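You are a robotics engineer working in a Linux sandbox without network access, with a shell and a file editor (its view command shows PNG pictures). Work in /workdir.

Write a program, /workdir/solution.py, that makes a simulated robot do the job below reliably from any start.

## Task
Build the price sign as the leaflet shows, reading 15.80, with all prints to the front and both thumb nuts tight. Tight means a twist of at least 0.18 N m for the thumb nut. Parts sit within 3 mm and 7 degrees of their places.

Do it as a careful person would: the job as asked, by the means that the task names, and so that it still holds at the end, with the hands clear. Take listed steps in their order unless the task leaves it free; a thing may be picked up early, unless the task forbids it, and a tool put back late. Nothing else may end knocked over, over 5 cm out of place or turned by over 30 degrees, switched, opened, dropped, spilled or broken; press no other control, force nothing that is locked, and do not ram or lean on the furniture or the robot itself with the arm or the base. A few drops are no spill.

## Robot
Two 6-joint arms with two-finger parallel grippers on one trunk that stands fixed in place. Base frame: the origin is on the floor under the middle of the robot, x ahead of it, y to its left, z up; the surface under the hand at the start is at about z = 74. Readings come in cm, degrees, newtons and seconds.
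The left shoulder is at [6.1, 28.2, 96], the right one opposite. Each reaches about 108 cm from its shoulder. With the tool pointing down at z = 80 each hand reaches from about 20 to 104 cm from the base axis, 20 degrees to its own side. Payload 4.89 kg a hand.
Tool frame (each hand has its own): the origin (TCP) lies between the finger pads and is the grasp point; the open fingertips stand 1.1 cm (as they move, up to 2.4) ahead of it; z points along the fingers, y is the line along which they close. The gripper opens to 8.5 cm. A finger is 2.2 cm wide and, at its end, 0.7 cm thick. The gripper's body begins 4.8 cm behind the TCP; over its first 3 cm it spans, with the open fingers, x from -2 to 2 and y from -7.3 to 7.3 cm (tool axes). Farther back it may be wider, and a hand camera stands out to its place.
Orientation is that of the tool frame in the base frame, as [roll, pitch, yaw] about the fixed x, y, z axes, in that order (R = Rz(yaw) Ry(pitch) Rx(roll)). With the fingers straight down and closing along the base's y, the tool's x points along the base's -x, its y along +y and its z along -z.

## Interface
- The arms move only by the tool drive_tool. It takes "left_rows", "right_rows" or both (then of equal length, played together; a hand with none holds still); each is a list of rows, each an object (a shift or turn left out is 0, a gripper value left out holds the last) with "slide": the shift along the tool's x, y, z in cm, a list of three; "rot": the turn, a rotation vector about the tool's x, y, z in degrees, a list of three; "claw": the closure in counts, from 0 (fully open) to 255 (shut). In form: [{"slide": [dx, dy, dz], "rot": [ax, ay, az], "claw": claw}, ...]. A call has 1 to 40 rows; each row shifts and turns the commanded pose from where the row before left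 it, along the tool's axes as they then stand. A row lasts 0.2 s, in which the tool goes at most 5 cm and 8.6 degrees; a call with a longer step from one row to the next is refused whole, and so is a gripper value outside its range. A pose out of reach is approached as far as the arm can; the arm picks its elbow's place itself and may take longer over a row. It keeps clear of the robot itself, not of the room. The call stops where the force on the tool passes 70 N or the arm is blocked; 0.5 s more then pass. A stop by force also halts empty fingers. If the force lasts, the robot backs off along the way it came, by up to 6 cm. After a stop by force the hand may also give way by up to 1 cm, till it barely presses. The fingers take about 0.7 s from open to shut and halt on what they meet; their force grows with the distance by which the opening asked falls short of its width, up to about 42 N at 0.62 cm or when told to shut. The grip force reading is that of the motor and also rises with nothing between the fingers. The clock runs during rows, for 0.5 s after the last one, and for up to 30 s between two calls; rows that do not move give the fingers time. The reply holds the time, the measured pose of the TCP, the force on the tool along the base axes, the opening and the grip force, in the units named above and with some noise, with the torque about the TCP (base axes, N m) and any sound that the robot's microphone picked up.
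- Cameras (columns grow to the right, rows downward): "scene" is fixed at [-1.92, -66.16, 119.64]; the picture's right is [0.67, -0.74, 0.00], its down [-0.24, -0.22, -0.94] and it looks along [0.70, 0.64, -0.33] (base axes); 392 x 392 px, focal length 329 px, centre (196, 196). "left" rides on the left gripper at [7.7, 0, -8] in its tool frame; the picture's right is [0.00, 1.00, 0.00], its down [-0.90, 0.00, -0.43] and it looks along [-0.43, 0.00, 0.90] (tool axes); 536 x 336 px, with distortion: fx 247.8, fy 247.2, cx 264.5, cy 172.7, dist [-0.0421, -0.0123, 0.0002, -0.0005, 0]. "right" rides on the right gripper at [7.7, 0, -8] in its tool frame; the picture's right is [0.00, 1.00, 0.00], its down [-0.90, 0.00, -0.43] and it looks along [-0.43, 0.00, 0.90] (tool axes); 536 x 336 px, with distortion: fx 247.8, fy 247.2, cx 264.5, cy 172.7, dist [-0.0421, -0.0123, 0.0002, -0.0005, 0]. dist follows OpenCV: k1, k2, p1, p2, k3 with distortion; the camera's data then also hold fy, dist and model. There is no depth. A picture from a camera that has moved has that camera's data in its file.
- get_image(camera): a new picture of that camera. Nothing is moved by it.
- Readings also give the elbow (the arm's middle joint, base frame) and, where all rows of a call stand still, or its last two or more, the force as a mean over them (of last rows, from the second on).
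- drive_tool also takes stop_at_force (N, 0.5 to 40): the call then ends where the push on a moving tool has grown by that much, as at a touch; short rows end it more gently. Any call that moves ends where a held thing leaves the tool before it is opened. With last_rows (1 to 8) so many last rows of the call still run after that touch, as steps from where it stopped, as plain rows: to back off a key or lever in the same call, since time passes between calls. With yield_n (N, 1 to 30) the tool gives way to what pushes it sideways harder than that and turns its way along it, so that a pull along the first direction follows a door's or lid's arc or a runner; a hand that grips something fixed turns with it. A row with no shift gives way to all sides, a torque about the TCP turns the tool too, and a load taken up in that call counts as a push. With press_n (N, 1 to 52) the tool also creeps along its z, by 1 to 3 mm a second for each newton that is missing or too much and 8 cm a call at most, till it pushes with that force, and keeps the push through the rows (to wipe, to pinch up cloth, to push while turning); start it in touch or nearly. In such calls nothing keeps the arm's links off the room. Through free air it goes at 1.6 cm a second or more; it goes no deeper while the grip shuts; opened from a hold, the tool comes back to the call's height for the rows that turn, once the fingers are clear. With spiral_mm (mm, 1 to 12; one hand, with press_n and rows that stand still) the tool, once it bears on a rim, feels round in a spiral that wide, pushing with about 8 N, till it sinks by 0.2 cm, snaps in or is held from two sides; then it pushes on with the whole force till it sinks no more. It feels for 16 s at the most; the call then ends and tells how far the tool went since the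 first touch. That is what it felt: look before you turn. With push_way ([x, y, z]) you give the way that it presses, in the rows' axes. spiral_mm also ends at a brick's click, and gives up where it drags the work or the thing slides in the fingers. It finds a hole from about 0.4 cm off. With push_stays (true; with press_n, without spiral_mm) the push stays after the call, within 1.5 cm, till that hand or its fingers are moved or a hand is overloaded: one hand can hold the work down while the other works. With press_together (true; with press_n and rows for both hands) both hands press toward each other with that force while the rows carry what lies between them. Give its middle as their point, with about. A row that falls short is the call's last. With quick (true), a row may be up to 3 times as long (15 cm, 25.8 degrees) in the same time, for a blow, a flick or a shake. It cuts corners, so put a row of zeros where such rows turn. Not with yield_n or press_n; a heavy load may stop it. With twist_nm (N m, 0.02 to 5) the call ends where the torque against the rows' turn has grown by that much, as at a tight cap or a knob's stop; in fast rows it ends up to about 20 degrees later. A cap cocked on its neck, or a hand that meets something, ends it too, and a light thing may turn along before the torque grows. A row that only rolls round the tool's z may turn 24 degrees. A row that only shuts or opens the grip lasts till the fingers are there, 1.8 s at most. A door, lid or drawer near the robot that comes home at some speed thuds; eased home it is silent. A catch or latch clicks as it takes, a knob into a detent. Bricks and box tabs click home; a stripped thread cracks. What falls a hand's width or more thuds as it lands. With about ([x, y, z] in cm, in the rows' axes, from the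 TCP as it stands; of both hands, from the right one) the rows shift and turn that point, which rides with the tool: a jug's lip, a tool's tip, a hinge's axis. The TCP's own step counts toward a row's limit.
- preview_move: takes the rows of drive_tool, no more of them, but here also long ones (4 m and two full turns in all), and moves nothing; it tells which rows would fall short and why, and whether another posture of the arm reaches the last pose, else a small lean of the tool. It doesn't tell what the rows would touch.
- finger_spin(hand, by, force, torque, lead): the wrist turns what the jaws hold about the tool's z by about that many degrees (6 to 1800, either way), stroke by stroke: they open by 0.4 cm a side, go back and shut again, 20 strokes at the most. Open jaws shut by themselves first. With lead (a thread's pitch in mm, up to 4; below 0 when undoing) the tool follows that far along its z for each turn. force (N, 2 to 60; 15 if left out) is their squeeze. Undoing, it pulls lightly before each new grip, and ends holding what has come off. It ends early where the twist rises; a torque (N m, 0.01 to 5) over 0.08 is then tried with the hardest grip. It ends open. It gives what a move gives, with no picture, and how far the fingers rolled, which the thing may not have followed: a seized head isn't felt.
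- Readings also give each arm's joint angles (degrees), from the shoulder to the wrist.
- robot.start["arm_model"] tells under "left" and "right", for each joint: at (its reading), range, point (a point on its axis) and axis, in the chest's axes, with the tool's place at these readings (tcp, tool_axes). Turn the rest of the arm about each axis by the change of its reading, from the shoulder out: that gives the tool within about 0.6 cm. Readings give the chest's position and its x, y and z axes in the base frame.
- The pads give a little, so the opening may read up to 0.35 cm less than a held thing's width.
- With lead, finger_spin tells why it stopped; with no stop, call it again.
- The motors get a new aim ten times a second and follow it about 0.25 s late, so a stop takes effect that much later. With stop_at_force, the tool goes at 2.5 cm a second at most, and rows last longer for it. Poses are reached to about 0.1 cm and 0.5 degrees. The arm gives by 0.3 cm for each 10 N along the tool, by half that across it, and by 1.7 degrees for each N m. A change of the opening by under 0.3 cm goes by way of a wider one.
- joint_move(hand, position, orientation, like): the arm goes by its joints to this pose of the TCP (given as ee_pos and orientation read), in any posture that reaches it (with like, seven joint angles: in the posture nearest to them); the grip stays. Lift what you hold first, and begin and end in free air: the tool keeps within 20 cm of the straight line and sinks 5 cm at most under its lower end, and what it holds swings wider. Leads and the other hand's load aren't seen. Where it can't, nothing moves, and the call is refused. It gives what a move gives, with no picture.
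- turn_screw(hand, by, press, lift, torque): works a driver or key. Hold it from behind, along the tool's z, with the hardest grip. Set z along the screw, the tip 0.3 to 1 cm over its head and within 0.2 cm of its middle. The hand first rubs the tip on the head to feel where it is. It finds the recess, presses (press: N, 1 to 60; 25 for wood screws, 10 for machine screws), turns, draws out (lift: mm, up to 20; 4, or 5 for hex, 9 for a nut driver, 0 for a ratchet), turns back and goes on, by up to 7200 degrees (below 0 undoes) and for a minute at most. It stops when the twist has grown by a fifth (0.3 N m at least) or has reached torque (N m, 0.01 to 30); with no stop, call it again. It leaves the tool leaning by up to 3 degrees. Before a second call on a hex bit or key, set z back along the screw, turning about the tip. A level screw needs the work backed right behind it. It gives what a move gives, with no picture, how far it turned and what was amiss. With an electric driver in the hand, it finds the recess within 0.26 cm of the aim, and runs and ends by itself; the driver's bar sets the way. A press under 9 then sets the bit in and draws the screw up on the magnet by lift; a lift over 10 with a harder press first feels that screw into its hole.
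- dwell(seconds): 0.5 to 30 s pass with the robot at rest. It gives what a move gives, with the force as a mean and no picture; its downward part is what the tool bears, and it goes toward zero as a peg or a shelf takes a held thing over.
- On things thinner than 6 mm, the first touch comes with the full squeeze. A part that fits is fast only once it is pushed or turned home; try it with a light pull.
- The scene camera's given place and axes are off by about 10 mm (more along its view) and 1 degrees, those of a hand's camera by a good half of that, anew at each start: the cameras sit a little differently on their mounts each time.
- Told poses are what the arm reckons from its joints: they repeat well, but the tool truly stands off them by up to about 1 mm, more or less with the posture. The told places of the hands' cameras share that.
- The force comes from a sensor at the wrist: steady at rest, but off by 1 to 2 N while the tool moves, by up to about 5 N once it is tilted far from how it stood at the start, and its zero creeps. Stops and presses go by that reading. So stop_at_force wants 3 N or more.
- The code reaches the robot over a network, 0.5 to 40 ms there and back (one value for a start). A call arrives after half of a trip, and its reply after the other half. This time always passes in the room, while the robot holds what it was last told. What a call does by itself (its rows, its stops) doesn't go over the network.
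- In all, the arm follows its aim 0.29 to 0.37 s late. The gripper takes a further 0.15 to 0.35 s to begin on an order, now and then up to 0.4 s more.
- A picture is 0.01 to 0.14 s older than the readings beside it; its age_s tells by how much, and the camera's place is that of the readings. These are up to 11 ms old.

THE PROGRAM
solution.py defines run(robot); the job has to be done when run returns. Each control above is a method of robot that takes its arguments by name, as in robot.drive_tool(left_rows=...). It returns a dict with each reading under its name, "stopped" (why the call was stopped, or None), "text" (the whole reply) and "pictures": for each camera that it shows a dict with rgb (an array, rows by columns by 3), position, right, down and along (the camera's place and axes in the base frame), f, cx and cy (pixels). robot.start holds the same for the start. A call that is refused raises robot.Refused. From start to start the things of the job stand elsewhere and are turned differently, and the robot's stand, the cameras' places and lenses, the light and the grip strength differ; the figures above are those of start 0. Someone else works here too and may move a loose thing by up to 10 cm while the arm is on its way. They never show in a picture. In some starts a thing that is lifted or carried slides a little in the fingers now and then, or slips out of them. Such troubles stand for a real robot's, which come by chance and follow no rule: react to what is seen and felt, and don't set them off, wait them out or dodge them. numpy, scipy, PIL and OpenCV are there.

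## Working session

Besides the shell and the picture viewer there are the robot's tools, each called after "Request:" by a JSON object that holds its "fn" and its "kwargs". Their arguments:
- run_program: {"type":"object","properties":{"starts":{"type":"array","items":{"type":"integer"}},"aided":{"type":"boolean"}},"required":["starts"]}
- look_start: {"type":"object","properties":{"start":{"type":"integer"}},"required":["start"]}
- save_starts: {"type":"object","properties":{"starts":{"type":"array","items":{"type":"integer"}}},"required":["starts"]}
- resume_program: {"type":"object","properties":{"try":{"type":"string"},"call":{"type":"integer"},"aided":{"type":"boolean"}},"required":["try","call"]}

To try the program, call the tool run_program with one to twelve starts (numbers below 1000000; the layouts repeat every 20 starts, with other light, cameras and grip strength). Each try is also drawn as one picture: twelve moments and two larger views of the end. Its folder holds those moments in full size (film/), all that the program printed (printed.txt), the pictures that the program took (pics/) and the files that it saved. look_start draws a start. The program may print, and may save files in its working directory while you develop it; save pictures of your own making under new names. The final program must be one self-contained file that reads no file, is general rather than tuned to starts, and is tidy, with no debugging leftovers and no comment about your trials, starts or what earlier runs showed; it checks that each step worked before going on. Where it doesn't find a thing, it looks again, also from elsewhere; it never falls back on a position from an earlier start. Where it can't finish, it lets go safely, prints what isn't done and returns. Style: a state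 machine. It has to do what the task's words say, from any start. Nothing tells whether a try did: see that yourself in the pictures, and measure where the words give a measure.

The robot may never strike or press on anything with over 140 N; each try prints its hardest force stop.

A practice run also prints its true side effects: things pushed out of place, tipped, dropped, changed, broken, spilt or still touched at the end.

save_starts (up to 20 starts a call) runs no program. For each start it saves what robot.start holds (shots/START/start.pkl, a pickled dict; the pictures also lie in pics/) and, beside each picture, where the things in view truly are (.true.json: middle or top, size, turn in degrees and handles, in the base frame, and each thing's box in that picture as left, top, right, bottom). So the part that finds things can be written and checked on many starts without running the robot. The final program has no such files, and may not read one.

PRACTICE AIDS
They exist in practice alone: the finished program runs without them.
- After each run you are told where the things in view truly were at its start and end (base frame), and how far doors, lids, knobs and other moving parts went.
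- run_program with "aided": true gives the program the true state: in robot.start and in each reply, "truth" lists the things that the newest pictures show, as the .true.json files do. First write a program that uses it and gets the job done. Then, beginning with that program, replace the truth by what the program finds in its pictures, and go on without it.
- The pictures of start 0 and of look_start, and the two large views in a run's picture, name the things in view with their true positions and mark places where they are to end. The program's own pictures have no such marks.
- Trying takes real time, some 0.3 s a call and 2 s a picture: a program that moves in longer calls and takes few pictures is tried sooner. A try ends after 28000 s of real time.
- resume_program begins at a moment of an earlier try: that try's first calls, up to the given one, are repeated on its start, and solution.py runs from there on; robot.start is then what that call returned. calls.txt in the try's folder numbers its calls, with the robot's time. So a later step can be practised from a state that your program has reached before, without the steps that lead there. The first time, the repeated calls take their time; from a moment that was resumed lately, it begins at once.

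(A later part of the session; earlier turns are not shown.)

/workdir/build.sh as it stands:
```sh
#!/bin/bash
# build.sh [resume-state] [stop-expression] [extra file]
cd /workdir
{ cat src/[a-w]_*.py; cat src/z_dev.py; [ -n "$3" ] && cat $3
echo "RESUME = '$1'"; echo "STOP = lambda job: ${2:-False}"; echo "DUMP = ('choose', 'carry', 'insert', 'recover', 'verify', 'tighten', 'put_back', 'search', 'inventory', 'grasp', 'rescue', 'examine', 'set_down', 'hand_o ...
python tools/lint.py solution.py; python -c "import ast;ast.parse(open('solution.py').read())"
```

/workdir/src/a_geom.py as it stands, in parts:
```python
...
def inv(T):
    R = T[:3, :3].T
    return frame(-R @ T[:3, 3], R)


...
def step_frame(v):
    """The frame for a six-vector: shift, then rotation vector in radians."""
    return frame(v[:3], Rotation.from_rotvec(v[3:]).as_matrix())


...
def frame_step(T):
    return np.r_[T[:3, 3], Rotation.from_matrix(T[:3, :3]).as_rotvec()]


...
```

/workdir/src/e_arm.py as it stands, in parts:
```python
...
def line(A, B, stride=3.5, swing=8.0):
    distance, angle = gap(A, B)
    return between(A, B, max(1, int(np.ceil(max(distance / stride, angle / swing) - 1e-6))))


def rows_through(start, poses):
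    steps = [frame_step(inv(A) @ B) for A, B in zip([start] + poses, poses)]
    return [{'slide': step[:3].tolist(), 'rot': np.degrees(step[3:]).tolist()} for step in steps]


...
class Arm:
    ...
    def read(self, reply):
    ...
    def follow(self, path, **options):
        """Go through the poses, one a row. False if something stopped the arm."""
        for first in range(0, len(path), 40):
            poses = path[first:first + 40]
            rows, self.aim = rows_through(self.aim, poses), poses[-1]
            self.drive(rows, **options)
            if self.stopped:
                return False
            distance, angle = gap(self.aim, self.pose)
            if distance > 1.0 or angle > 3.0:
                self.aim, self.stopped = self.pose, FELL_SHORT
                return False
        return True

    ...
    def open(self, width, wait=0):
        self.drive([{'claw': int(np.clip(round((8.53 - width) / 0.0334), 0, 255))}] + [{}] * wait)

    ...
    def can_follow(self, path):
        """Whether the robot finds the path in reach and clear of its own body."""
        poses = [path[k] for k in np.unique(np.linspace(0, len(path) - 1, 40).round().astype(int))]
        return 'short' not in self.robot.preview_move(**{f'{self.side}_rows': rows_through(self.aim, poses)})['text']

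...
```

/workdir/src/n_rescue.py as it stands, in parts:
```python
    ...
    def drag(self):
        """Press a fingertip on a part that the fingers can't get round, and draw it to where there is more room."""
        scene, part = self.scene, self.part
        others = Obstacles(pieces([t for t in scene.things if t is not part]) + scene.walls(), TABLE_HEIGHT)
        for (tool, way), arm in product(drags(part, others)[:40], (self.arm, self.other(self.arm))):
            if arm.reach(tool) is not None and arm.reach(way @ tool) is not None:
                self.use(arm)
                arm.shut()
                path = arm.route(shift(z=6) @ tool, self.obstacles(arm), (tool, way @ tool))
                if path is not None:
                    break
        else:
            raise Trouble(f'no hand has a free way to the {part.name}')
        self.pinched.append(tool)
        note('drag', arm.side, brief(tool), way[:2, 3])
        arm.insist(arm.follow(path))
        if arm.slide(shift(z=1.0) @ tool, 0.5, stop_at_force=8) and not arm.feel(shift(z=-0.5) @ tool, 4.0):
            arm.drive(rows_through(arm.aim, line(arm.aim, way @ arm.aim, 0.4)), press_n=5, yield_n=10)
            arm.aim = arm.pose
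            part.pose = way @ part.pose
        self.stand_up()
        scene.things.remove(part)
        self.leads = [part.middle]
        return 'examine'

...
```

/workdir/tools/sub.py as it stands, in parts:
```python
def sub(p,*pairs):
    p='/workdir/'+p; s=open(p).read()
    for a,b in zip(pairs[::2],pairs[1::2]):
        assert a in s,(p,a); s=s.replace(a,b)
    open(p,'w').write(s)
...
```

Request:
{"fn": "run_program", "kwargs": {"starts": [0], "aided": true}}

```text
start 0: the program ran to its end; ended at 121 s after 49 calls; force stops 0; side effects: none; picture: runs/031_start0/film.png
truly, at the start (base frame, cm): sign base middle [70.8, -1.8, 76.2], turned -88.0 degrees; number one tile middle [55.7, 26.4, 78.3], turned -75.0 degrees; number five tile middle [73.9, 18.9, 78.3], turned -91.0 degrees; decimal point tile middle [57.5, 20.0, 78.3], turned -75.0 degrees; number eight tile middle [74.4, 38.6, 78.3], turned -91.0 degrees; number zero tile middle [54.0, 32.8, 78.3], turned -75.0 degrees; unit tile middle [74.3, 32.0, 78.3], turned -91.0 degrees; grooved post middle [65.4, -35.3, 84.0], turned -103.0 degrees; grooved post middle [63.9, -42.2, 84.0], turned 77.0 degrees; middle bar middle [54.1, -4.4, 74.7], turned 111.0 degrees; name board middle [84.3, -31.1, 78.4], turned -87.0 degrees; top rail middle [80.1, 5.6, 75.3], turned -88.0 degrees; offer star middle [86.4, 24.2, 79.2], turned -97.0 degrees; thumb nut middle [54.8, -20.9, 74.8], turned -142.0 degrees; thumb nut middle [76.8, -21.3, 74.8], turned -175.0 degrees; number six tile middle [52.2, 39.1, 78.3], turned -75.0 degrees
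truly, at the end (base frame, cm): sign base middle [70.8, -1.8, 76.2], turned -88.0 degrees; number one tile middle [55.7, 26.4, 78.3], turned -75.0 degrees; number five tile middle [73.9, 18.9, 78.3], turned -91.0 degrees; decimal point tile middle [57.5, 20.0, 78.3], turned -75.0 degrees; number eight tile middle [74.4, 38.6, 78.3], turned -91.0 degrees; number zero tile middle [54.0, 32.8, 78.3], turned -75.0 degrees; unit tile middle [74.3, 32.0, 78.3], turned -91.0 degrees; grooved post middle [65.4, -35.3, 84.0], turned -103.0 degrees; grooved post middle [63.9, -42.2, 84.0], turned 77.0 degrees; middle bar middle [54.1, -4.4, 74.7], turned 111.0 degrees; name board middle [84.3, -31.1, 78.4], turned -87.0 degrees; top rail middle [80.1, 5.6, 75.3], turned -88.0 degrees; offer star middle [86.4, 24.2, 79.2], turned -97.0 degrees; thumb nut middle [54.8, -20.9, 74.8], turned -142.0 degrees; thumb nut middle [76.8, -21.3, 74.8], turned -175.0 degrees; number six tile middle [52.2, 39.1, 78.3], turned -75.0 degrees
slide 0.04 {} 1.6 [ 0.05  0.   -1.65 -0.1   0.    0.  ]
slide 0.014 {} 0.56 [-0.01  0.01 -0.4   0.    0.    0.  ]
slide 0.004 {} 0.16 [0. 0. 0. 0. 0. 0.]
slide 0.094 {} 3.76 [-0.02  0.01 -3.59  0.    0.    0.  ]
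slide 0.094 {'stop_at_force': 6} 3.76 [ 0.03 -0.03 -3.58  0.    0.    0.  ]
rot 0.14 {} 5.6 [-9.0e-02 -5.0e-02  1.0e-02  3.6e+02  0.0e+00 -5.5e+00]
rot 0.04 {} 1.6 [ 0.    0.01  0.01  0.    0.1  -1.5 ]
rot 0.014 {} 0.56 [ 0.01  0.    0.    0.    0.   -0.5 ]
chunks 5.64 [ 0.    0.02 -5.45  0.   -0.1   0.  ]
chunks plain 5.64 [ 0.02 -0.01 -5.37  0.    0.1   0.  ]
```

```bash
cd /workdir && cat src/a_geom.py | sed -n 1,81p && grep -n "rows_through" src/*.py && python - <<'E'
exec(open('/workdir/tools/sub.py').read())
sub('src/e_arm.py', """    steps = [frame_step(inv(A) @ B) for A, B in zip([start] + poses, poses)]
    return [{'slide': step[:3].tolist(), 'rot': np.degrees(step[3:]).tolist()} for step in steps]
""", """    \"\"\"The rows through the poses, and where they end. Rows count in hundredths; each makes up for the one before.\"\"\"
    rows = []
    for T in poses:
        step = frame_step(inv(start) @ T)
        slide, rot = step[:3].round(2), np.degrees(step[3:]).round(2)
        rows.append({'slide': slide.tolist(), 'rot': rot.tolist()})
        start = start @ step_frame(np.r_[slide, np.radians(rot)])
    return rows, start
""", """            poses = path[first:first + 40]
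            rows, self.aim = rows_through(self.aim, poses), poses[-1]
""", """            rows, self.aim = rows_through(self.aim, path[first:first + 40])
""", """rows_through(self.aim, poses)})['text']""", """rows_through(self.aim, poses)[0]})['text']""")
sub('src/n_rescue.py', "line(arm.aim, way @ arm.aim, 0.4)), press_n", "line(arm.aim, way @ arm.aim, 0.4))[0], press_n")
E
./build.sh >/dev/null
```

```text
from functools import cached_property
from itertools import chain, islice, product

import numpy as np
import cv2
from scipy.spatial.transform import Rotation


# ---------------------------------------------------------------- frames (cm, degrees)

def frame(pos=(0, 0, 0), rot=None):
    T = np.eye(4)
    T[:3, 3] = pos
    if rot is not None:
        T[:3, :3] = rot
    return T


def shift(x=0.0, y=0.0, z=0.0):
    return frame((x, y, z))


def turn(axis, deg):
    return frame(rot=Rotation.from_euler(axis, deg, degrees=True).as_matrix())


def planar(x, y, z, yaw):
    return shift(x, y, z) @ turn('z', yaw)


def inv(T):
    R = T[:3, :3].T
    return frame(-R @ T[:3, 3], R)


def apply(T, points):
    return np.asarray(points, float) @ T[:3, :3].T + T[:3, 3]


def step_frame(v):
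    """The frame for a six-vector: shift, then rotation vector in radians."""
    return frame(v[:3], Rotation.from_rotvec(v[3:]).as_matrix())


def step_frames(steps):
    frames = np.tile(np.eye(4), (len(steps), 1, 1))
    frames[:, :3, 3], frames[:, :3, :3] = steps[:, :3], Rotation.from_rotvec(steps[:, 3:]).as_matrix()
    return frames


def frame_step(T):
    return np.r_[T[:3, 3], Rotation.from_matrix(T[:3, :3]).as_rotvec()]


def yaw_of(T):
    return float(np.degrees(np.arctan2(T[1, 0], T[0, 0])))


def tilt_of(T):
    return float(np.degrees(np.arccos(np.clip(T[2, 2], -1, 1))))


def wrap(deg, period=360.0):
    return (deg + period / 2) % period - period / 2


def gap(A, B):
    """Distance and angle between two frames."""
    v = frame_step(inv(A) @ B)
    return float(np.linalg.norm(v[:3])), float(np.degrees(np.linalg.norm(v[3:])))


def spread(x, y, z, rx, ry, rz):
    return np.r_[x, y, z, np.radians([rx, ry, rz])]


DOWN = frame(rot=np.diag([-1.0, 1.0, -1.0]))


def lean_of(tool):
    return tilt_of(tool @ DOWN)
src/e_arm.py:132:def rows_through(start, poses):
src/e_arm.py:198:            rows, self.aim = rows_through(self.aim, poses), poses[-1]
src/e_arm.py:287:        return 'short' not in self.robot.preview_move(**{f'{self.side}_rows': rows_through(self.aim, poses)})['text']
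src/n_rescue.py:192:            arm.drive(rows_through(arm.aim, line(arm.aim, way @ arm.aim, 0.4)), press_n=5, yield_n=10)
```

Request:
{"fn": "run_program", "kwargs": {"starts": [152,153,154,155,156,157,158,159,162,163,164,165], "aided": true}}

```text
start 152: the program ran to its end; ended at 1250 s after 627 calls; force stops 0; side effects: none; picture: runs/032_start152/film.png
truly, at the start (base frame, cm): sign base middle [48.4, 0.6, 76.2], turned -85.0 degrees; number one tile middle [48.1, 31.2, 78.3], turned -76.0 degrees; number five tile middle [62.0, 14.1, 78.3], turned -95.0 degrees; decimal point tile middle [49.7, 24.8, 78.3], turned -76.0 degrees; number eight tile middle [63.8, 33.8, 78.3], turned -95.0 degrees; number zero tile middle [46.5, 37.6, 78.3], turned -76.0 degrees; unit tile middle [63.3, 27.3, 78.3], turned -95.0 degrees; grooved post middle [44.8, -34.5, 84.0], turned -127.0 degrees; grooved post middle [40.6, -40.2, 84.0], turned 53.0 degrees; middle bar middle [79.5, 0.3, 74.7], turned -85.0 degrees; name board middle [61.3, -22.1, 78.4], turned -85.0 degrees; top rail middle [74.3, -4.0, 75.3], turned 90.0 degrees; offer star middle [76.4, 20.2, 79.2], turned -103.0 degrees; thumb nut middle [36.5, -16.0, 74.8], turned -41.0 degrees; thumb nut middle [48.4, -25.3, 74.8], turned 136.0 degrees; number six tile middle [44.9, 44.0, 78.3], turned -76.0 degrees
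truly, at the end (base frame, cm): sign base middle [48.4, 0.6, 76.2], turned -85.0 degrees; number one tile middle [47.5, 10.4, 79.1], turned -85.0 degrees; number five tile middle [47.9, 6.3, 79.1], turned -86.0 degrees; decimal point tile middle [48.1, 3.1, 79.1], turned -85.0 degrees; number eight tile middle [48.4, 0.0, 79.1], turned -85.0 degrees; number zero tile middle [48.7, -4.1, 79.1], turned -85.0 degrees; unit tile middle [49.1, -8.6, 79.1], turned -85.0 degrees; grooved post middle [47.3, 13.8, 84.8], turned -88.0 degrees; grooved post middle [49.5, -12.6, 84.8], turned 93.0 degrees; middle bar middle [48.4, 0.6, 83.5], turned -85.0 degrees; name board middle [48.4, 0.7, 87.8], turned -85.0 degrees; top rail middle [48.5, 0.7, 92.9], turned 95.0 degrees; offer star middle [48.5, 0.6, 97.2], turned -85.0 degrees; thumb nut middle [47.3, 13.8, 93.6], turned -26.0 degrees; thumb nut middle [49.5, -12.5, 93.6], turned -141.0 degrees; number six tile middle [44.9, 44.0, 78.3], turned -76.0 degrees
inventory: not found: tile rack
The sign is built, and both nuts are tight.
step 14 calls 627 pictures 126 real 1044 own 51 clock 1250.1

start 153: the program ran to its end; ended at 1198 s after 606 calls; force stops 0; side effects: none; picture: runs/032_start153/film.png
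truly, at the start (base frame, cm): sign base middle [64.7, -3.9, 76.2], turned -97.0 degrees; number one tile middle [49.2, 30.3, 78.3], turned -81.0 degrees; number five tile middle [64.2, 23.9, 78.3], turned -109.0 degrees; decimal point tile middle [50.2, 23.7, 78.3], turned -81.0 degrees; number eight tile middle [70.6, 42.6, 78.3], turned -109.0 degrees; number zero tile middle [48.1, 36.8, 78.3], turned -81.0 degrees; unit tile middle [68.5, 36.4, 78.3], turned -109.0 degrees; grooved post middle [67.6, -38.7, 84.0], turned -107.0 degrees; grooved post middle [65.5, -45.4, 84.0], turned 73.0 degrees; middle bar middle [43.7, -0.5, 74.7], turned 48.0 degrees; name board middle [78.7, -33.4, 78.4], turned -106.0 degrees; top rail middle [78.3, -1.1, 75.3], turned 72.0 degrees; offer star middle [82.5, 26.1, 79.2], turned -91.0 degrees; thumb nut middle [48.5, -28.6, 74.8], turned -117.0 degrees; thumb nut middle [54.5, -13.7, 74.8], turned -97.0 degrees; number six tile middle [47.1, 43.3, 78.3], turned -81.0 degrees
truly, at the end (base frame, cm): sign base middle [64.7, -3.9, 76.2], turned -97.0 degrees; number one tile middle [65.9, 5.9, 79.1], turned -97.0 degrees; number five tile middle [65.4, 1.9, 79.1], turned -97.0 degrees; decimal point tile middle [65.0, -1.3, 79.1], turned -97.0 degrees; number eight tile middle [64.6, -4.5, 79.1], turned -96.0 degrees; number zero tile middle [64.1, -8.6, 79.1], turned -97.0 degrees; unit tile middle [63.6, -13.0, 79.1], turned -96.0 degrees; grooved post middle [66.3, 9.3, 84.8], turned -98.0 degrees; grooved post middle [63.1, -17.0, 84.8], turned 82.0 degrees; middle bar middle [64.7, -3.9, 83.5], turned 83.0 degrees; name board middle [64.7, -3.8, 87.8], turned -97.0 degrees; top rail middle [64.8, -3.9, 92.9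], turned 83.0 degrees; offer star middle [64.8, -3.8, 97.2], turned -96.0 degrees; thumb nut middle [63.2, -17.0, 93.6], turned -45.0 degrees; thumb nut middle [66.3, 9.3, 93.6], turned -47.0 degrees; number six tile middle [47.1, 43.3, 78.3], turned -81.0 degrees
EVENT 540 verify nut verify: post  err -0.09 0.35 0.00 yaw -0.9 tilt 0 [75.6, 94.0] open 3.92
The sign is built, and both nuts are tight.
step 14 calls 606 pictures 121 real 1047 own 48 clock 1198.3

start 154: the program ran to its end; ended at 1261 s after 617 calls; force stops 0; side effects: none; picture: runs/032_start154/film.png
truly, at the start (base frame, cm): sign base middle [66.6, -0.2, 76.2], turned -90.0 degrees; number one tile middle [58.2, 28.8, 78.3], turned -85.0 degrees; number five tile middle [67.8, 25.7, 78.3], turned -87.0 degrees; decimal point tile middle [58.8, 22.2, 78.3], turned -85.0 degrees; number eight tile middle [66.7, 45.5, 78.3], turned -87.0 degrees; number zero tile middle [57.6, 35.4, 78.3], turned -85.0 degrees; unit tile middle [67.1, 38.9, 78.3], turned -87.0 degrees; grooved post middle [56.5, -37.2, 84.0], turned -103.0 degrees; grooved post middle [54.9, -44.0, 84.0], turned 77.0 degrees; middle bar middle [52.3, -6.0, 74.7], turned -121.0 degrees; name board middle [78.9, -31.7, 78.4], turned -82.0 degrees; top rail middle [78.4, -2.3, 75.3], turned -91.0 degrees; offer star middle [77.5, 29.2, 79.2], turned -102.0 degrees; thumb nut middle [37.7, -17.6, 74.8], turned 50.0 degrees; thumb nut middle [69.2, -25.1, 74.8], turned 116.0 degrees; number six tile middle [57.1, 41.9, 78.3], turned -85.0 degrees
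truly, at the end (base frame, cm): sign base middle [66.6, -0.2, 76.2], turned -90.0 degrees; number one tile middle [66.5, 9.6, 79.1], turned -90.0 degrees; number five tile middle [66.5, 5.5, 79.1], turned -90.0 degrees; decimal point tile middle [66.6, 2.4, 79.1], turned -90.0 degrees; number eight tile middle [66.6, -0.8, 79.1], turned -90.0 degrees; number zero tile middle [66.5, -5.0, 79.1], turned -90.0 degrees; unit tile middle [66.6, -9.5, 79.1], turned -90.0 degrees; grooved post middle [66.5, 13.1, 84.8], turned -92.0 degrees; grooved post middle [66.6, -13.5, 84.8], turned 88.0 degrees; middle bar middle [66.6, -0.3, 83.5], turned -90.0 degrees; name board middle [66.6, -0.2, 87.8], turned -90.0 degrees; top rail middle [66.6, -0.2, 92.9], turned -89.0 degrees; offer star middle [66.6, -0.2, 97.2], turned -90.0 degrees; thumb nut middle [66.6, -13.5, 93.6], turned 95.0 degrees; thumb nut middle [66.5, 13.1, 93.6], turned 160.0 degrees; number six tile middle [57.1, 41.9, 78.3], turned -85.0 degrees
The sign is built, and both nuts are tight.
step 14 calls 617 pictures 122 real 1061 own 54 clock 1261.1

start 155: the program ran to its end; ended at 1184 s after 583 calls; force stops 0; side effects: none; picture: runs/032_start155/film.png
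truly, at the start (base frame, cm): sign base middle [57.1, 7.7, 76.2], turned -81.0 degrees; number one tile middle [36.9, 29.4, 78.3], turned -112.0 degrees; number five tile middle [64.0, 33.4, 78.3], turned -92.0 degrees; decimal point tile middle [34.4, 23.2, 78.3], turned -112.0 degrees; number eight tile middle [64.8, 53.2, 78.3], turned -92.0 degrees; number zero tile middle [39.4, 35.5, 78.3], turned -112.0 degrees; unit tile middle [64.6, 46.6, 78.3], turned -92.0 degrees; grooved post middle [47.9, -29.2, 84.0], turned -53.0 degrees; grooved post middle [52.1, -34.8, 84.0], turned 127.0 degrees; middle bar middle [36.5, 3.5, 74.7], turned -84.0 degrees; name board middle [73.1, -24.6, 78.4], turned -71.0 degrees; top rail middle [73.4, 8.1, 75.3], turned 66.0 degrees; offer star middle [77.6, 37.6, 79.2], turned -75.0 degrees; thumb nut middle [43.0, -1.3, 74.8], turned -33.0 degrees; thumb nut middle [53.9, -11.9, 74.8], turned -166.0 degrees; number six tile middle [41.8, 41.6, 78.3], turned -112.0 degrees
truly, at the end (base frame, cm): sign base middle [57.1, 7.7, 76.2], turned -81.0 degrees; number one tile middle [55.5, 17.4, 79.1], turned -81.0 degrees; number five tile middle [56.1, 13.4, 79.1], turned -82.0 degrees; decimal point tile middle [56.6, 10.2, 79.1], turned -81.0 degrees; number eight tile middle [57.1, 7.0, 79.1], turned -81.0 degrees; number zero tile middle [57.8, 3.0, 79.1], turned -81.0 degrees; unit tile middle [58.5, -1.5, 79.1], turned -81.0 degrees; grooved post middle [55.0, 20.8, 84.8], turned -83.0 degrees; grooved post middle [59.1, -5.5, 84.8], turned 97.0 degrees; middle bar middle [57.1, 7.7, 83.5], turned -81.0 degrees; name board middle [57.1, 7.8, 87.8], turned -81.0 degrees; top rail middle [57.2, 7.7, 92.9], turned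 -81.0 degrees; offer star middle [57.1, 7.7, 97.2], turned -81.0 degrees; thumb nut middle [55.0, 20.8, 93.6], turned -111.0 degrees; thumb nut middle [59.1, -5.5, 93.6], turned -148.0 degrees; number six tile middle [41.8, 41.6, 78.3], turned -112.0 degrees
The sign is built, and both nuts are tight.
step 14 calls 583 pictures 118 real 1028 own 50 clock 1184.0

start 156: the program ran to its end; ended at 1178 s after 590 calls; force stops 0; side effects: none; picture: runs/032_start156/film.png
truly, at the start (base frame, cm): sign base middle [63.5, 4.0, 76.2], turned -92.0 degrees; number one tile middle [38.9, 27.9, 78.3], turned -111.0 degrees; number five tile middle [60.8, 27.9, 78.3], turned -87.0 degrees; decimal point tile middle [36.6, 21.8, 78.3], turned -111.0 degrees; number eight tile middle [59.8, 47.6, 78.3], turned -87.0 degrees; number zero tile middle [41.2, 34.1, 78.3], turned -111.0 degrees; unit tile middle [60.2, 41.0, 78.3], turned -87.0 degrees; grooved post middle [48.6, -26.3, 84.0], turned -95.0 degrees; grooved post middle [48.0, -33.3, 84.0], turned 85.0 degrees; middle bar middle [43.3, 2.8, 74.7], turned 27.0 degrees; name board middle [66.6, -29.0, 78.4], turned -83.0 degrees; top rail middle [73.4, 10.5, 75.3], turned 94.0 degrees; offer star middle [74.1, 31.9, 79.2], turned -104.0 degrees; thumb nut middle [37.0, -7.7, 74.8], turned 57.0 degrees; thumb nut middle [47.2, -19.4, 74.8], turned 47.0 degrees; number three tile middle [60.5, 34.4, 78.3], turned -87.0 degrees
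truly, at the end (base frame, cm): sign base middle [63.5, 4.0, 76.2], turned -92.0 degrees; number one tile middle [63.9, 13.9, 79.1], turned -92.0 degrees; number five tile middle [63.7, 9.7, 79.1], turned -93.0 degrees; decimal point tile middle [63.5, 6.5, 79.1], turned -92.0 degrees; number eight tile middle [63.4, 3.3, 79.1], turned -92.0 degrees; number zero tile middle [63.3, -0.8, 79.1], turned -92.0 degrees; unit tile middle [63.1, -5.3, 79.1], turned -92.0 degrees; grooved post middle [64.0, 17.2, 84.8], turned -95.0 degrees; grooved post middle [63.0, -9.3, 84.8], turned 86.0 degrees; middle bar middle [63.5, 3.9, 83.5], turned 88.0 degrees; name board middle [63.5, 4.0, 87.8], turned -92.0 degrees; top rail middle [63.6, 3.9, 92.9], turned 88.0 degrees; offer star middle [63.5, 3.9, 97.2], turned -92.0 degrees; thumb nut middle [64.0, 17.2, 93.6], turned 60.0 degrees; thumb nut middle [63.0, -9.3, 93.6], turned 8.0 degrees; number six tile middle [43.6, 40.3, 78.3], turned -111.0 degrees
The sign is built, and both nuts are tight.
step 14 calls 590 pictures 118 real 1000 own 49 clock 1177.5

start 157: the program ran to its end; ended at 1187 s after 648 calls; force stops 0; side effects: none; picture: runs/032_start157/film.png
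truly, at the start (base frame, cm): sign base middle [47.5, 4.5, 76.2], turned 177.0 degrees; number one tile middle [51.1, 25.1, 78.3], turned -62.0 degrees; number five tile middle [69.0, 16.8, 78.3], turned -90.0 degrees; decimal point tile middle [54.2, 19.3, 78.3], turned -62.0 degrees; number eight tile middle [68.9, 36.6, 78.3], turned -90.0 degrees; number zero tile middle [48.1, 31.0, 78.3], turned -62.0 degrees; unit tile middle [69.0, 30.0, 78.3], turned -90.0 degrees; grooved post middle [58.6, -33.8, 84.0], turned -80.0 degrees; grooved post middle [59.8, -40.7, 84.0], turned 100.0 degrees; middle bar middle [43.7, -17.6, 74.7], turned 96.0 degrees; name board middle [82.8, -30.4, 78.4], turned -94.0 degrees; top rail middle [77.3, -1.8, 75.3], turned 62.0 degrees; offer star middle [79.1, 30.0, 79.2], turned -105.0 degrees; thumb nut middle [61.7, -20.8, 74.8], turned -107.0 degrees; thumb nut middle [65.0, -27.1, 74.8], turned -46.0 degrees; number six tile middle [45.0, 36.8, 78.3], turned -62.0 degrees
truly, at the end (base frame, cm): sign base middle [47.5, 4.5, 76.2], turned 177.0 degrees; number one tile middle [57.3, 4.0, 79.1], turned 177.0 degrees; number five tile middle [53.3, 4.3, 79.1], turned 177.0 degrees; decimal point tile middle [50.1, 4.4, 79.1], turned 177.0 degrees; number eight tile middle [46.8, 4.5, 79.1], turned 177.0 degrees; number zero tile middle [41.0, 21.0, 74.4], turned 30.0 degrees; unit tile middle [69.0, 30.0, 78.3], turned -90.0 degrees; grooved post middle [58.6, -33.8, 84.0], turned -80.0 degrees; grooved post middle [59.8, -40.7, 84.0], turned 100.0 degrees; middle bar middle [43.7, -17.6, 74.7], turned 96.0 degrees; name board middle [82.8, -30.4, 78.4], turned -94.0 degrees; top rail middle [77.3, -1.8, 75.3], turned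 62.0 degrees; offer star middle [79.1, 30.0, 79.2], turned -105.0 degrees; thumb nut middle [61.7, -20.8, 74.8], turned -107.0 degrees; thumb nut middle [65.0, -27.1, 74.8], turned -46.0 degrees; number six tile middle [45.0, 36.8, 78.3], turned -62.0 degrees
carry: the part slipped out of the fingers
TRACED 210 0 at [40.4  8.8 76. ] tilt 89 True err [ 0.1  -0.04 -0.05] tilt 90
TRACED 237 0 at [41.  18.1 74.4] tilt 90 True err [ 0.01  0.05 -0.  ] tilt 90
TRACED 265 0 at [41.  18.1 74.4] tilt 90 True err [ 0.11 -0.05 -0.  ] tilt 90
TRACED 292 0 at [41.  18.  74.4] tilt 90 True err [ 0.01  0.01 -0.  ] tilt 90
rescue: the fingers did not close on the 0
TRACED 318 0 at [39.6 26.6 74.4] tilt 90 True err [ 0.04  0.03 -0.  ] tilt 90
TRACED 345 0 at [41.1 21.1 74.4] tilt 90 True err [ 0.04 -0.07 -0.  ] tilt 90
TRACED 388 0 at [40.9 21.1 74.4] tilt 90 True err [ 0.05  0.02 -0.  ] tilt 90
TRACED 431 0 at [41.  21.  74.4] tilt 90 True err [ 0.09 -0.01 -0.  ] tilt 90
TRACED 474 0 at [41.1 21.  74.4] tilt 90 True err [ 0.04  0.01 -0.  ] tilt 90
TRACED 516 0 at [41.  21.  74.4] tilt 90 True err [ 0.08 -0.03 -0.  ] tilt 90
TRACED 559 0 at [41.  21.  74.4] tilt 90 True err [ 0.04 -0.09 -0.  ] tilt 90
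TRACED 602 0 at [41.  20.9 74.4] tilt 90 True err [ 0.02 -0.02 -0.  ] tilt 90
TRACED 644 0 at [40.9 21.  74.4] tilt 90 True err [ 0.07 -0.05 -0.  ] tilt 90
Not done; still to be fitted: 0, unit, post, post, bar, board, rail, nut, nut, star
step 4 calls 648 pictures 116 real 972 own 261 clock 1187.2

start 158: the program ran to its end; ended at 1445 s after 739 calls; force stops 0; side effects: none; picture: runs/032_start158/film.png
truly, at the start (base frame, cm): sign base middle [55.8, 0.8, 76.2], turned -97.0 degrees; number one tile middle [36.7, 24.8, 78.3], turned -90.0 degrees; number five tile middle [61.9, 30.0, 78.3], turned -96.0 degrees; decimal point tile middle [36.6, 18.2, 78.3], turned -90.0 degrees; number eight tile middle [63.9, 49.7, 78.3], turned -96.0 degrees; number zero tile middle [36.7, 31.4, 78.3], turned -90.0 degrees; unit tile middle [63.3, 43.1, 78.3], turned -96.0 degrees; grooved post middle [41.1, -30.2, 84.0], turned -114.0 degrees; grooved post middle [38.3, -36.6, 84.0], turned 66.0 degrees; middle bar middle [38.2, -8.5, 74.7], turned -89.0 degrees; name board middle [70.6, -19.3, 78.4], turned -114.0 degrees; top rail middle [71.3, 8.2, 75.3], turned -115.0 degrees; offer star middle [72.7, 31.4, 79.2], turned -109.0 degrees; thumb nut middle [45.4, -13.2, 74.8], turned 164.0 degrees; thumb nut middle [46.4, -18.8, 74.8], turned 150.0 degrees; number three tile middle [62.6, 36.6, 78.3], turned -96.0 degrees
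truly, at the end (base frame, cm): sign base middle [55.8, 0.8, 76.2], turned -97.0 degrees; number one tile middle [56.9, 10.6, 79.1], turned -96.0 degrees; number five tile middle [56.4, 6.6, 79.1], turned -98.0 degrees; decimal point tile middle [56.1, 3.3, 79.1], turned -97.0 degrees; number eight tile middle [55.7, 0.1, 79.1], turned -97.0 degrees; number zero tile middle [55.2, -3.9, 79.1], turned -97.0 degrees; unit tile middle [54.7, -8.4, 79.1], turned -97.0 degrees; grooved post middle [57.4, 13.9, 84.8], turned -99.0 degrees; grooved post middle [54.2, -12.4, 84.8], turned 81.0 degrees; middle bar middle [55.8, 0.7, 83.5], turned -97.0 degrees; name board middle [55.8, 0.8, 87.8], turned -97.0 degrees; top rail middle [55.9, 0.8, 92.9], turned 83.0 degrees; offer star middle [55.8, 0.8, 97.2], turned -96.0 degrees; thumb nut middle [57.4, 13.9, 93.6], turned -162.0 degrees; thumb nut middle [54.2, -12.4, 93.6], turned -155.0 degrees; number six tile middle [36.7, 38.0, 78.3], turned -90.0 degrees
HEARD 454 carry rail ['heard: thud']
carry: the part slipped out of the fingers
TRACED 472 rail at [64.9 11.4 75.3] tilt 173 True err [-0.03 -0.02  0.02] tilt 179
TRACED 504 rail at [47.2 36.  75.2] tilt 90 True err [ 0.12 -0.03  0.01] tilt 90
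rescue: the fingers did not close on the rail
TRACED 532 rail at [44.3 28.3 75.2] tilt 90 True err [0.03 0.04 0.01] tilt 90
TRACED 563 rail at [48.1 36.1 75.3] tilt 0 True err [0.05 0.05 0.03] tilt 0
carry: the part slipped out of the fingers
TRACED 595 rail at [48.  36.  75.3] tilt 0 True err [0.09 0.01 0.03] tilt 0
EVENT 609 carry rail carried: rail held err 0.05 -0.00 -0.37 yaw 0.5 tilt 1 [97.2, 99.9] open 2.4
The sign is built, and both nuts are tight.
step 14 calls 739 pictures 147 real 1176 own 73 clock 1445.1

start 159: the program ran to its end; ended at 1432 s after 713 calls; force stops 0; side effects: none; picture: runs/032_start159/film.png
truly, at the start (base frame, cm): sign base middle [60.3, 0.9, 76.2], turned -87.0 degrees; number one tile middle [49.9, 30.3, 78.3], turned -114.0 degrees; number five tile middle [65.7, 22.5, 78.3], turned -85.0 degrees; decimal point tile middle [47.3, 24.3, 78.3], turned -114.0 degrees; number eight tile middle [63.8, 42.2, 78.3], turned -85.0 degrees; number zero tile middle [52.6, 36.4, 78.3], turned -114.0 degrees; unit tile middle [64.5, 35.6, 78.3], turned -85.0 degrees; grooved post middle [55.2, -38.0, 84.0], turned -116.0 degrees; grooved post middle [52.1, -44.2, 84.0], turned 64.0 degrees; middle bar middle [37.5, -8.4, 74.7], turned -17.0 degrees; name board middle [73.7, -33.9, 78.4], turned -97.0 degrees; top rail middle [72.0, -0.7, 75.3], turned -95.0 degrees; offer star middle [73.3, 31.6, 79.2], turned -105.0 degrees; thumb nut middle [35.3, -22.6, 74.8], turned 26.0 degrees; thumb nut middle [41.8, -20.2, 74.8], turned -69.0 degrees; number six tile middle [55.2, 42.4, 78.3], turned -114.0 degrees
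truly, at the end (base frame, cm): sign base middle [60.3, 0.9, 76.2], turned -87.0 degrees; number one tile middle [59.8, 10.8, 79.1], turned -87.0 degrees; number five tile middle [60.0, 6.7, 79.1], turned -88.0 degrees; decimal point tile middle [60.1, 3.5, 79.1], turned -87.0 degrees; number eight tile middle [60.3, 0.4, 79.1], turned -87.0 degrees; number zero tile middle [60.4, -3.8, 79.1], turned -87.0 degrees; unit tile middle [60.7, -8.3, 79.1], turned -87.0 degrees; grooved post middle [59.6, 14.2, 84.8], turned -89.0 degrees; grooved post middle [61.0, -12.3, 84.8], turned 91.0 degrees; middle bar middle [60.3, 1.0, 83.5], turned 93.0 degrees; name board middle [60.3, 1.0, 87.8], turned -87.0 degrees; top rail middle [60.3, 0.9, 92.9], turned -87.0 degrees; offer star middle [60.2, 0.9, 97.2], turned -87.0 degrees; thumb nut middle [61.0, -12.3, 93.6], turned 74.0 degrees; thumb nut middle [59.6, 14.2, 93.6], turned -22.0 degrees; number six tile middle [55.2, 42.4, 78.3], turned -114.0 degrees
EVENT 106 grasp 5 lifted: 5 held err -0.07 -0.06 -0.32 yaw -0.4 tilt 7 [77.3, 84.7] open 0.89
EVENT 115 insert 5 inserted: 5 held err -0.10 -0.05 0.20 yaw -0.1 tilt 7 [75.6, 82.9] open 0.89
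EVENT 159 insert 5 inserted: 5 held err -0.18 -0.06 0.20 yaw -0.1 tilt 7 [75.6, 82.9] open 0.89
insert: the 5 does not go in
find: the tile rack is not where it was
TRACED 197 5 at [65.6 23.2 78.3] tilt 1 True err [-0.01 -0.06  0.03] tilt 0
EVENT 270 carry 8 carried: 8 held err 0.03 -0.04 -0.57 yaw -0.2 tilt 1 [85.7, 92.7] open 0.93
EVENT 583 carry rail carried: rail held err 0.04 -0.01 -0.37 yaw 0.1 tilt 0 [97.3, 100.0] open 2.41
EVENT 623 carry nut carried: nut held err 0.02 0.00 0.41 yaw 0.0 tilt 0 [98.1, 99.7] open 2.41
The sign is built, and both nuts are tight.
step 14 calls 713 pictures 137 real 1189 own 59 clock 1432.2

start 162: the program ran to its end; ended at 1452 s after 812 calls; force stops 0; side effects: none; picture: runs/032_start162/film.png
truly, at the start (base frame, cm): sign base middle [59.4, -0.4, 76.2], turned -97.0 degrees; number one tile middle [57.3, 32.7, 78.3], turned -90.0 degrees; number five tile middle [64.9, 22.3, 78.3], turned -90.0 degrees; decimal point tile middle [57.2, 26.1, 78.3], turned -90.0 degrees; number eight tile middle [64.8, 42.1, 78.3], turned -90.0 degrees; number zero tile middle [57.3, 39.3, 78.3], turned -90.0 degrees; unit tile middle [64.9, 35.5, 78.3], turned -90.0 degrees; grooved post middle [57.4, -31.6, 84.0], turned -98.0 degrees; grooved post middle [56.5, -38.5, 84.0], turned 82.0 degrees; middle bar middle [47.1, -15.3, 74.7], turned -101.0 degrees; name board middle [80.7, -29.1, 78.4], turned -100.0 degrees; top rail middle [71.1, 0.4, 75.3], turned -94.0 degrees; offer star middle [83.0, 18.0, 79.2], turned -95.0 degrees; thumb nut middle [61.6, -22.4, 74.8], turned 124.0 degrees; thumb nut middle [78.9, -12.1, 74.8], turned 10.0 degrees; number three tile middle [64.9, 28.9, 78.3], turned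 -90.0 degrees
truly, at the end (base frame, cm): sign base middle [59.4, -0.4, 76.2], turned -97.0 degrees; number one tile middle [60.6, 9.4, 79.1], turned -97.0 degrees; number five tile middle [60.1, 5.4, 79.1], turned -97.0 degrees; decimal point tile middle [59.7, 2.1, 79.1], turned -97.0 degrees; number eight tile middle [59.3, -1.0, 79.1], turned -97.0 degrees; number zero tile middle [58.8, -5.1, 79.1], turned -97.0 degrees; unit tile middle [58.3, -9.6, 79.1], turned -97.0 degrees; grooved post middle [61.0, 12.8, 84.8], turned -99.0 degrees; grooved post middle [57.8, -13.6, 84.8], turned 81.0 degrees; middle bar middle [59.4, -0.4, 83.5], turned -97.0 degrees; name board middle [59.4, -0.4, 87.8], turned -97.0 degrees; top rail middle [59.4, -0.4, 92.9], turned -97.0 degrees; offer star middle [59.4, -0.4, 97.2], turned -97.0 degrees; thumb nut middle [57.8, -13.6, 93.6], turned 114.0 degrees; thumb nut middle [61.0, 12.8, 93.6], turned 47.0 degrees; number six tile middle [57.3, 45.9, 78.3], turned -90.0 degrees
EVENT 113 insert 5 inserted: 5 held err -0.03 0.03 -0.27 yaw -0.1 tilt 1 [75.6, 82.7] open 0.88
EVENT 162 carry 8 carried: 8 held err -0.06 -0.04 -0.33 yaw -0.3 tilt 2 [85.9, 93.0] open 0.88
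carry: the part slipped out of the fingers
TRACED 403 board at [ 75.4 -27.   75.3] tilt 109 False err [ 0.05  0.   -0.08] tilt 107
TRACED 420 board at [ 73.7 -27.8  74.2] tilt 90 False err [ 0.05 -0.04 -0.01] tilt 90
TRACED 437 board at [ 68.6 -30.8  74.2] tilt 90 False err [ 0.07 -0.05 -0.01] tilt 90
HEARD 448 offer board ['heard: thud']
offer: the part slipped out of the fingers
TRACED 466 board at [ 71.4 -33.6  74.1] tilt 92 False err [0.05 0.02 0.12] tilt 90
rescue: the fingers did not close on the board
TRACED 493 board at [ 74.1 -34.   74.2] tilt 90 False err [ 0.09 -0.02 -0.01] tilt 90
TRACED 589 board at [ 47.2 -10.1 104.6] tilt 1 True err [ 0.07 -0.03 -0.02] tilt 0
The sign is built, and both nuts are tight.
step 14 calls 812 pictures 145 real 1214 own 103 clock 1451.7

start 163: the program ran to its end; ended at 1143 s after 590 calls; force stops 0; side effects: none; picture: runs/032_start163/film.png
truly, at the start (base frame, cm): sign base middle [59.7, 0.3, 76.2], turned -91.0 degrees; number one tile middle [45.1, 28.6, 78.3], turned -91.0 degrees; number five tile middle [63.3, 24.3, 78.3], turned -85.0 degrees; decimal point tile middle [45.0, 22.0, 78.3], turned -91.0 degrees; number eight tile middle [61.7, 44.0, 78.3], turned -85.0 degrees; number zero tile middle [45.3, 35.2, 78.3], turned -91.0 degrees; unit tile middle [62.3, 37.5, 78.3], turned -85.0 degrees; grooved post middle [51.5, -34.4, 84.0], turned -102.0 degrees; grooved post middle [50.1, -41.3, 84.0], turned 78.0 degrees; middle bar middle [42.0, -15.7, 74.7], turned 43.0 degrees; name board middle [76.2, -34.2, 78.4], turned -101.0 degrees; top rail middle [76.4, 2.2, 75.3], turned 70.0 degrees; offer star middle [86.8, 24.9, 79.2], turned -105.0 degrees; thumb nut middle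 [58.8, -24.6, 74.8], turned -100.0 degrees; thumb nut middle [65.0, -22.8, 74.8], turned -45.0 degrees; number six tile middle [45.5, 41.8, 78.3], turned -91.0 degrees
truly, at the end (base frame, cm): sign base middle [59.7, 0.3, 76.2], turned -91.0 degrees; number one tile middle [59.9, 10.2, 79.1], turned -91.0 degrees; number five tile middle [59.8, 6.1, 79.1], turned -92.0 degrees; decimal point tile middle [59.7, 2.9, 79.1], turned -91.0 degrees; number eight tile middle [59.7, -0.3, 79.1], turned -91.0 degrees; number zero tile middle [59.6, -4.4, 79.1], turned -91.0 degrees; unit tile middle [59.5, -8.9, 79.1], turned -91.0 degrees; grooved post middle [60.0, 13.6, 84.8], turned -93.0 degrees; grooved post middle [59.4, -12.9, 84.8], turned 87.0 degrees; middle bar middle [59.7, 0.3, 83.5], turned 89.0 degrees; name board middle [59.7, 0.4, 87.8], turned -91.0 degrees; top rail middle [59.7, 0.4, 92.9], turned 89.0 degrees; offer star middle [59.9, 0.4, 97.2], turned -91.0 degrees; thumb nut middle [59.4, -12.8, 93.6], turned -25.0 degrees; thumb nut middle [60.0, 13.6, 93.6], turned -1.0 degrees; number six tile middle [45.5, 41.8, 78.3], turned -91.0 degrees
The sign is built, and both nuts are tight.
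step 14 calls 590 pictures 118 real 971 own 45 clock 1142.8

start 164: the program ran to its end; ended at 1466 s after 782 calls; force stops 0; side effects: none; picture: runs/032_start164/film.png
truly, at the start (base frame, cm): sign base middle [46.3, -9.8, 76.2], turned 110.0 degrees; number one tile middle [65.4, 31.9, 78.3], turned -71.0 degrees; number five tile middle [80.2, 23.6, 78.3], turned -75.0 degrees; decimal point tile middle [67.5, 25.6, 78.3], turned -71.0 degrees; number eight tile middle [75.2, 42.8, 78.3], turned -75.0 degrees; number zero tile middle [63.3, 38.2, 78.3], turned -71.0 degrees; unit tile middle [77.0, 36.4, 78.3], turned -75.0 degrees; grooved post middle [70.6, -34.3, 84.0], turned -117.0 degrees; grooved post middle [67.4, -40.5, 84.0], turned 63.0 degrees; middle bar middle [61.7, 12.3, 74.7], turned 167.0 degrees; name board middle [90.1, -29.9, 78.4], turned -83.0 degrees; top rail middle [79.2, 2.5, 75.3], turned -167.0 degrees; offer star middle [88.4, 26.9, 79.2], turned -76.0 degrees; thumb nut middle [69.9, -7.8, 74.8], turned -25.0 degrees; thumb nut middle [71.3, -14.4, 74.8], turned -53.0 degrees; number six tile middle [61.1, 44.4, 78.3], turned -71.0 degrees
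truly, at the end (base frame, cm): sign base middle [46.3, -9.8, 76.2], turned 110.0 degrees; number one tile middle [49.8, -19.1, 79.1], turned 110.0 degrees; number five tile middle [48.4, -15.2, 79.1], turned 110.0 degrees; decimal point tile middle [47.3, -12.2, 79.1], turned 110.0 degrees; number eight tile middle [46.2, -9.3, 79.1], turned 110.0 degrees; number zero tile middle [44.8, -5.4, 79.1], turned 110.0 degrees; unit tile middle [43.2, -1.2, 79.1], turned 110.0 degrees; grooved post middle [50.9, -22.3, 84.8], turned 109.0 degrees; grooved post middle [41.8, 2.6, 84.8], turned -72.0 degrees; middle bar middle [46.4, -9.8, 83.5], turned 110.0 degrees; name board middle [46.3, -9.9, 87.8], turned 110.0 degrees; top rail middle [46.3, -9.9, 92.9], turned 110.0 degrees; offer star middle [46.4, -9.9, 97.2], turned 110.0 degrees; thumb nut middle [41.8, 2.6, 93.6], turned 49.0 degrees; thumb nut middle [50.9, -22.3, 93.6], turned -157.0 degrees
carry: the part slipped out of the fingers
TRACED 132 5 at [75.6 18.6 75.7] tilt 90 True err [-0.05  0.11  0.02] tilt 90
TRACED 165 5 at [50.  30.3 77.5] tilt 0 True err [-0.11  0.03  0.  ] tilt 0
EVENT 207 carry . carried: . held err 0.06 -0.07 -0.24 yaw 0.4 tilt 0 [86.0, 93.0] open 0.8
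carry: the part slipped out of the fingers
TRACED 252 8 at [75.4 42.9 78.2] tilt 2 True err [-0.11 -0.06  0.14] tilt 0
carry: the part slipped out of the fingers
TRACED 310 0 at [61.1 14.9 75.7] tilt 90 True err [-0.08  0.08  0.02] tilt 90
TRACED 348 0 at [49.9 30.1 77.5] tilt 0 True err [-0.03  0.02  0.  ] tilt 0
EVENT 653 approach nut above: nut  err 4.78 2.08 0.00 yaw 0.0 tilt 0 [74.0, 75.6] open 5.0
approach: the nut is not where it was
EVENT 677 carry nut carried: nut held err 0.10 -0.09 0.00 yaw 0.0 tilt 2 [97.6, 99.3] open 2.6
The sign is built, and both nuts are tight.
step 14 calls 782 pictures 156 real 1205 own 69 clock 1465.9

start 165: the program ran to its end; ended at 1180 s after 608 calls; force stops 0; side effects: none; picture: runs/032_start165/film.png
truly, at the start (base frame, cm): sign base middle [67.5, -1.2, 76.2], turned -83.0 degrees; number one tile middle [51.9, 30.0, 78.3], turned -59.0 degrees; number five tile middle [66.8, 21.9, 78.3], turned -98.0 degrees; decimal point tile middle [55.3, 24.3, 78.3], turned -59.0 degrees; number eight tile middle [69.4, 41.5, 78.3], turned -98.0 degrees; number zero tile middle [48.6, 35.7, 78.3], turned -59.0 degrees; unit tile middle [68.5, 35.0, 78.3], turned -98.0 degrees; grooved post middle [67.2, -37.9, 84.0], turned -114.0 degrees; grooved post middle [64.3, -44.3, 84.0], turned 66.0 degrees; middle bar middle [44.8, 0.2, 74.7], turned -165.0 degrees; name board middle [82.2, -34.0, 78.4], turned -97.0 degrees; top rail middle [79.0, -1.1, 75.3], turned 82.0 degrees; offer star middle [80.4, 27.4, 79.2], turned -124.0 degrees; thumb nut middle [54.7, -16.7, 74.8], turned -156.0 degrees; thumb nut middle [61.2, -24.7, 74.8], turned -103.0 degrees; number six tile middle [45.2, 41.3, 78.3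], turned -59.0 degrees
truly, at the end (base frame, cm): sign base middle [67.5, -1.2, 76.2], turned -83.0 degrees; number one tile middle [66.3, 8.6, 79.1], turned -83.0 degrees; number five tile middle [66.8, 4.5, 79.1], turned -83.0 degrees; decimal point tile middle [67.2, 1.4, 79.1], turned -83.0 degrees; number eight tile middle [67.6, -1.8, 79.1], turned -83.0 degrees; number zero tile middle [68.0, -5.9, 79.1], turned -83.0 degrees; unit tile middle [68.6, -10.4, 79.1], turned -83.0 degrees; grooved post middle [65.9, 12.0, 84.8], turned -85.0 degrees; grooved post middle [69.1, -14.4, 84.8], turned 94.0 degrees; middle bar middle [67.5, -1.1, 83.5], turned -83.0 degrees; name board middle [67.5, -1.2, 87.8], turned -83.0 degrees; top rail middle [67.6, -1.1, 92.9], turned 97.0 degrees; offer star middle [67.6, -1.1, 97.2], turned -83.0 degrees; thumb nut middle [65.9, 12.0, 93.6], turned -98.0 degrees; thumb nut middle [69.1, -14.4, 93.6], turned -48.0 degrees; number six tile middle [45.2, 41.3, 78.3], turned -59.0 degrees
EVENT 85 insert 1 inserted: 1 held err 0.01 0.00 -0.25 yaw 0.1 tilt 0 [75.6, 82.6] open 0.87
EVENT 195 carry 0 carried: 0 held err 0.01 -0.01 -0.59 yaw 0.1 tilt 0 [85.7, 92.7] open 0.87
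The sign is built, and both nuts are tight.
step 14 calls 608 pictures 120 real 1039 own 53 clock 1180.0
```

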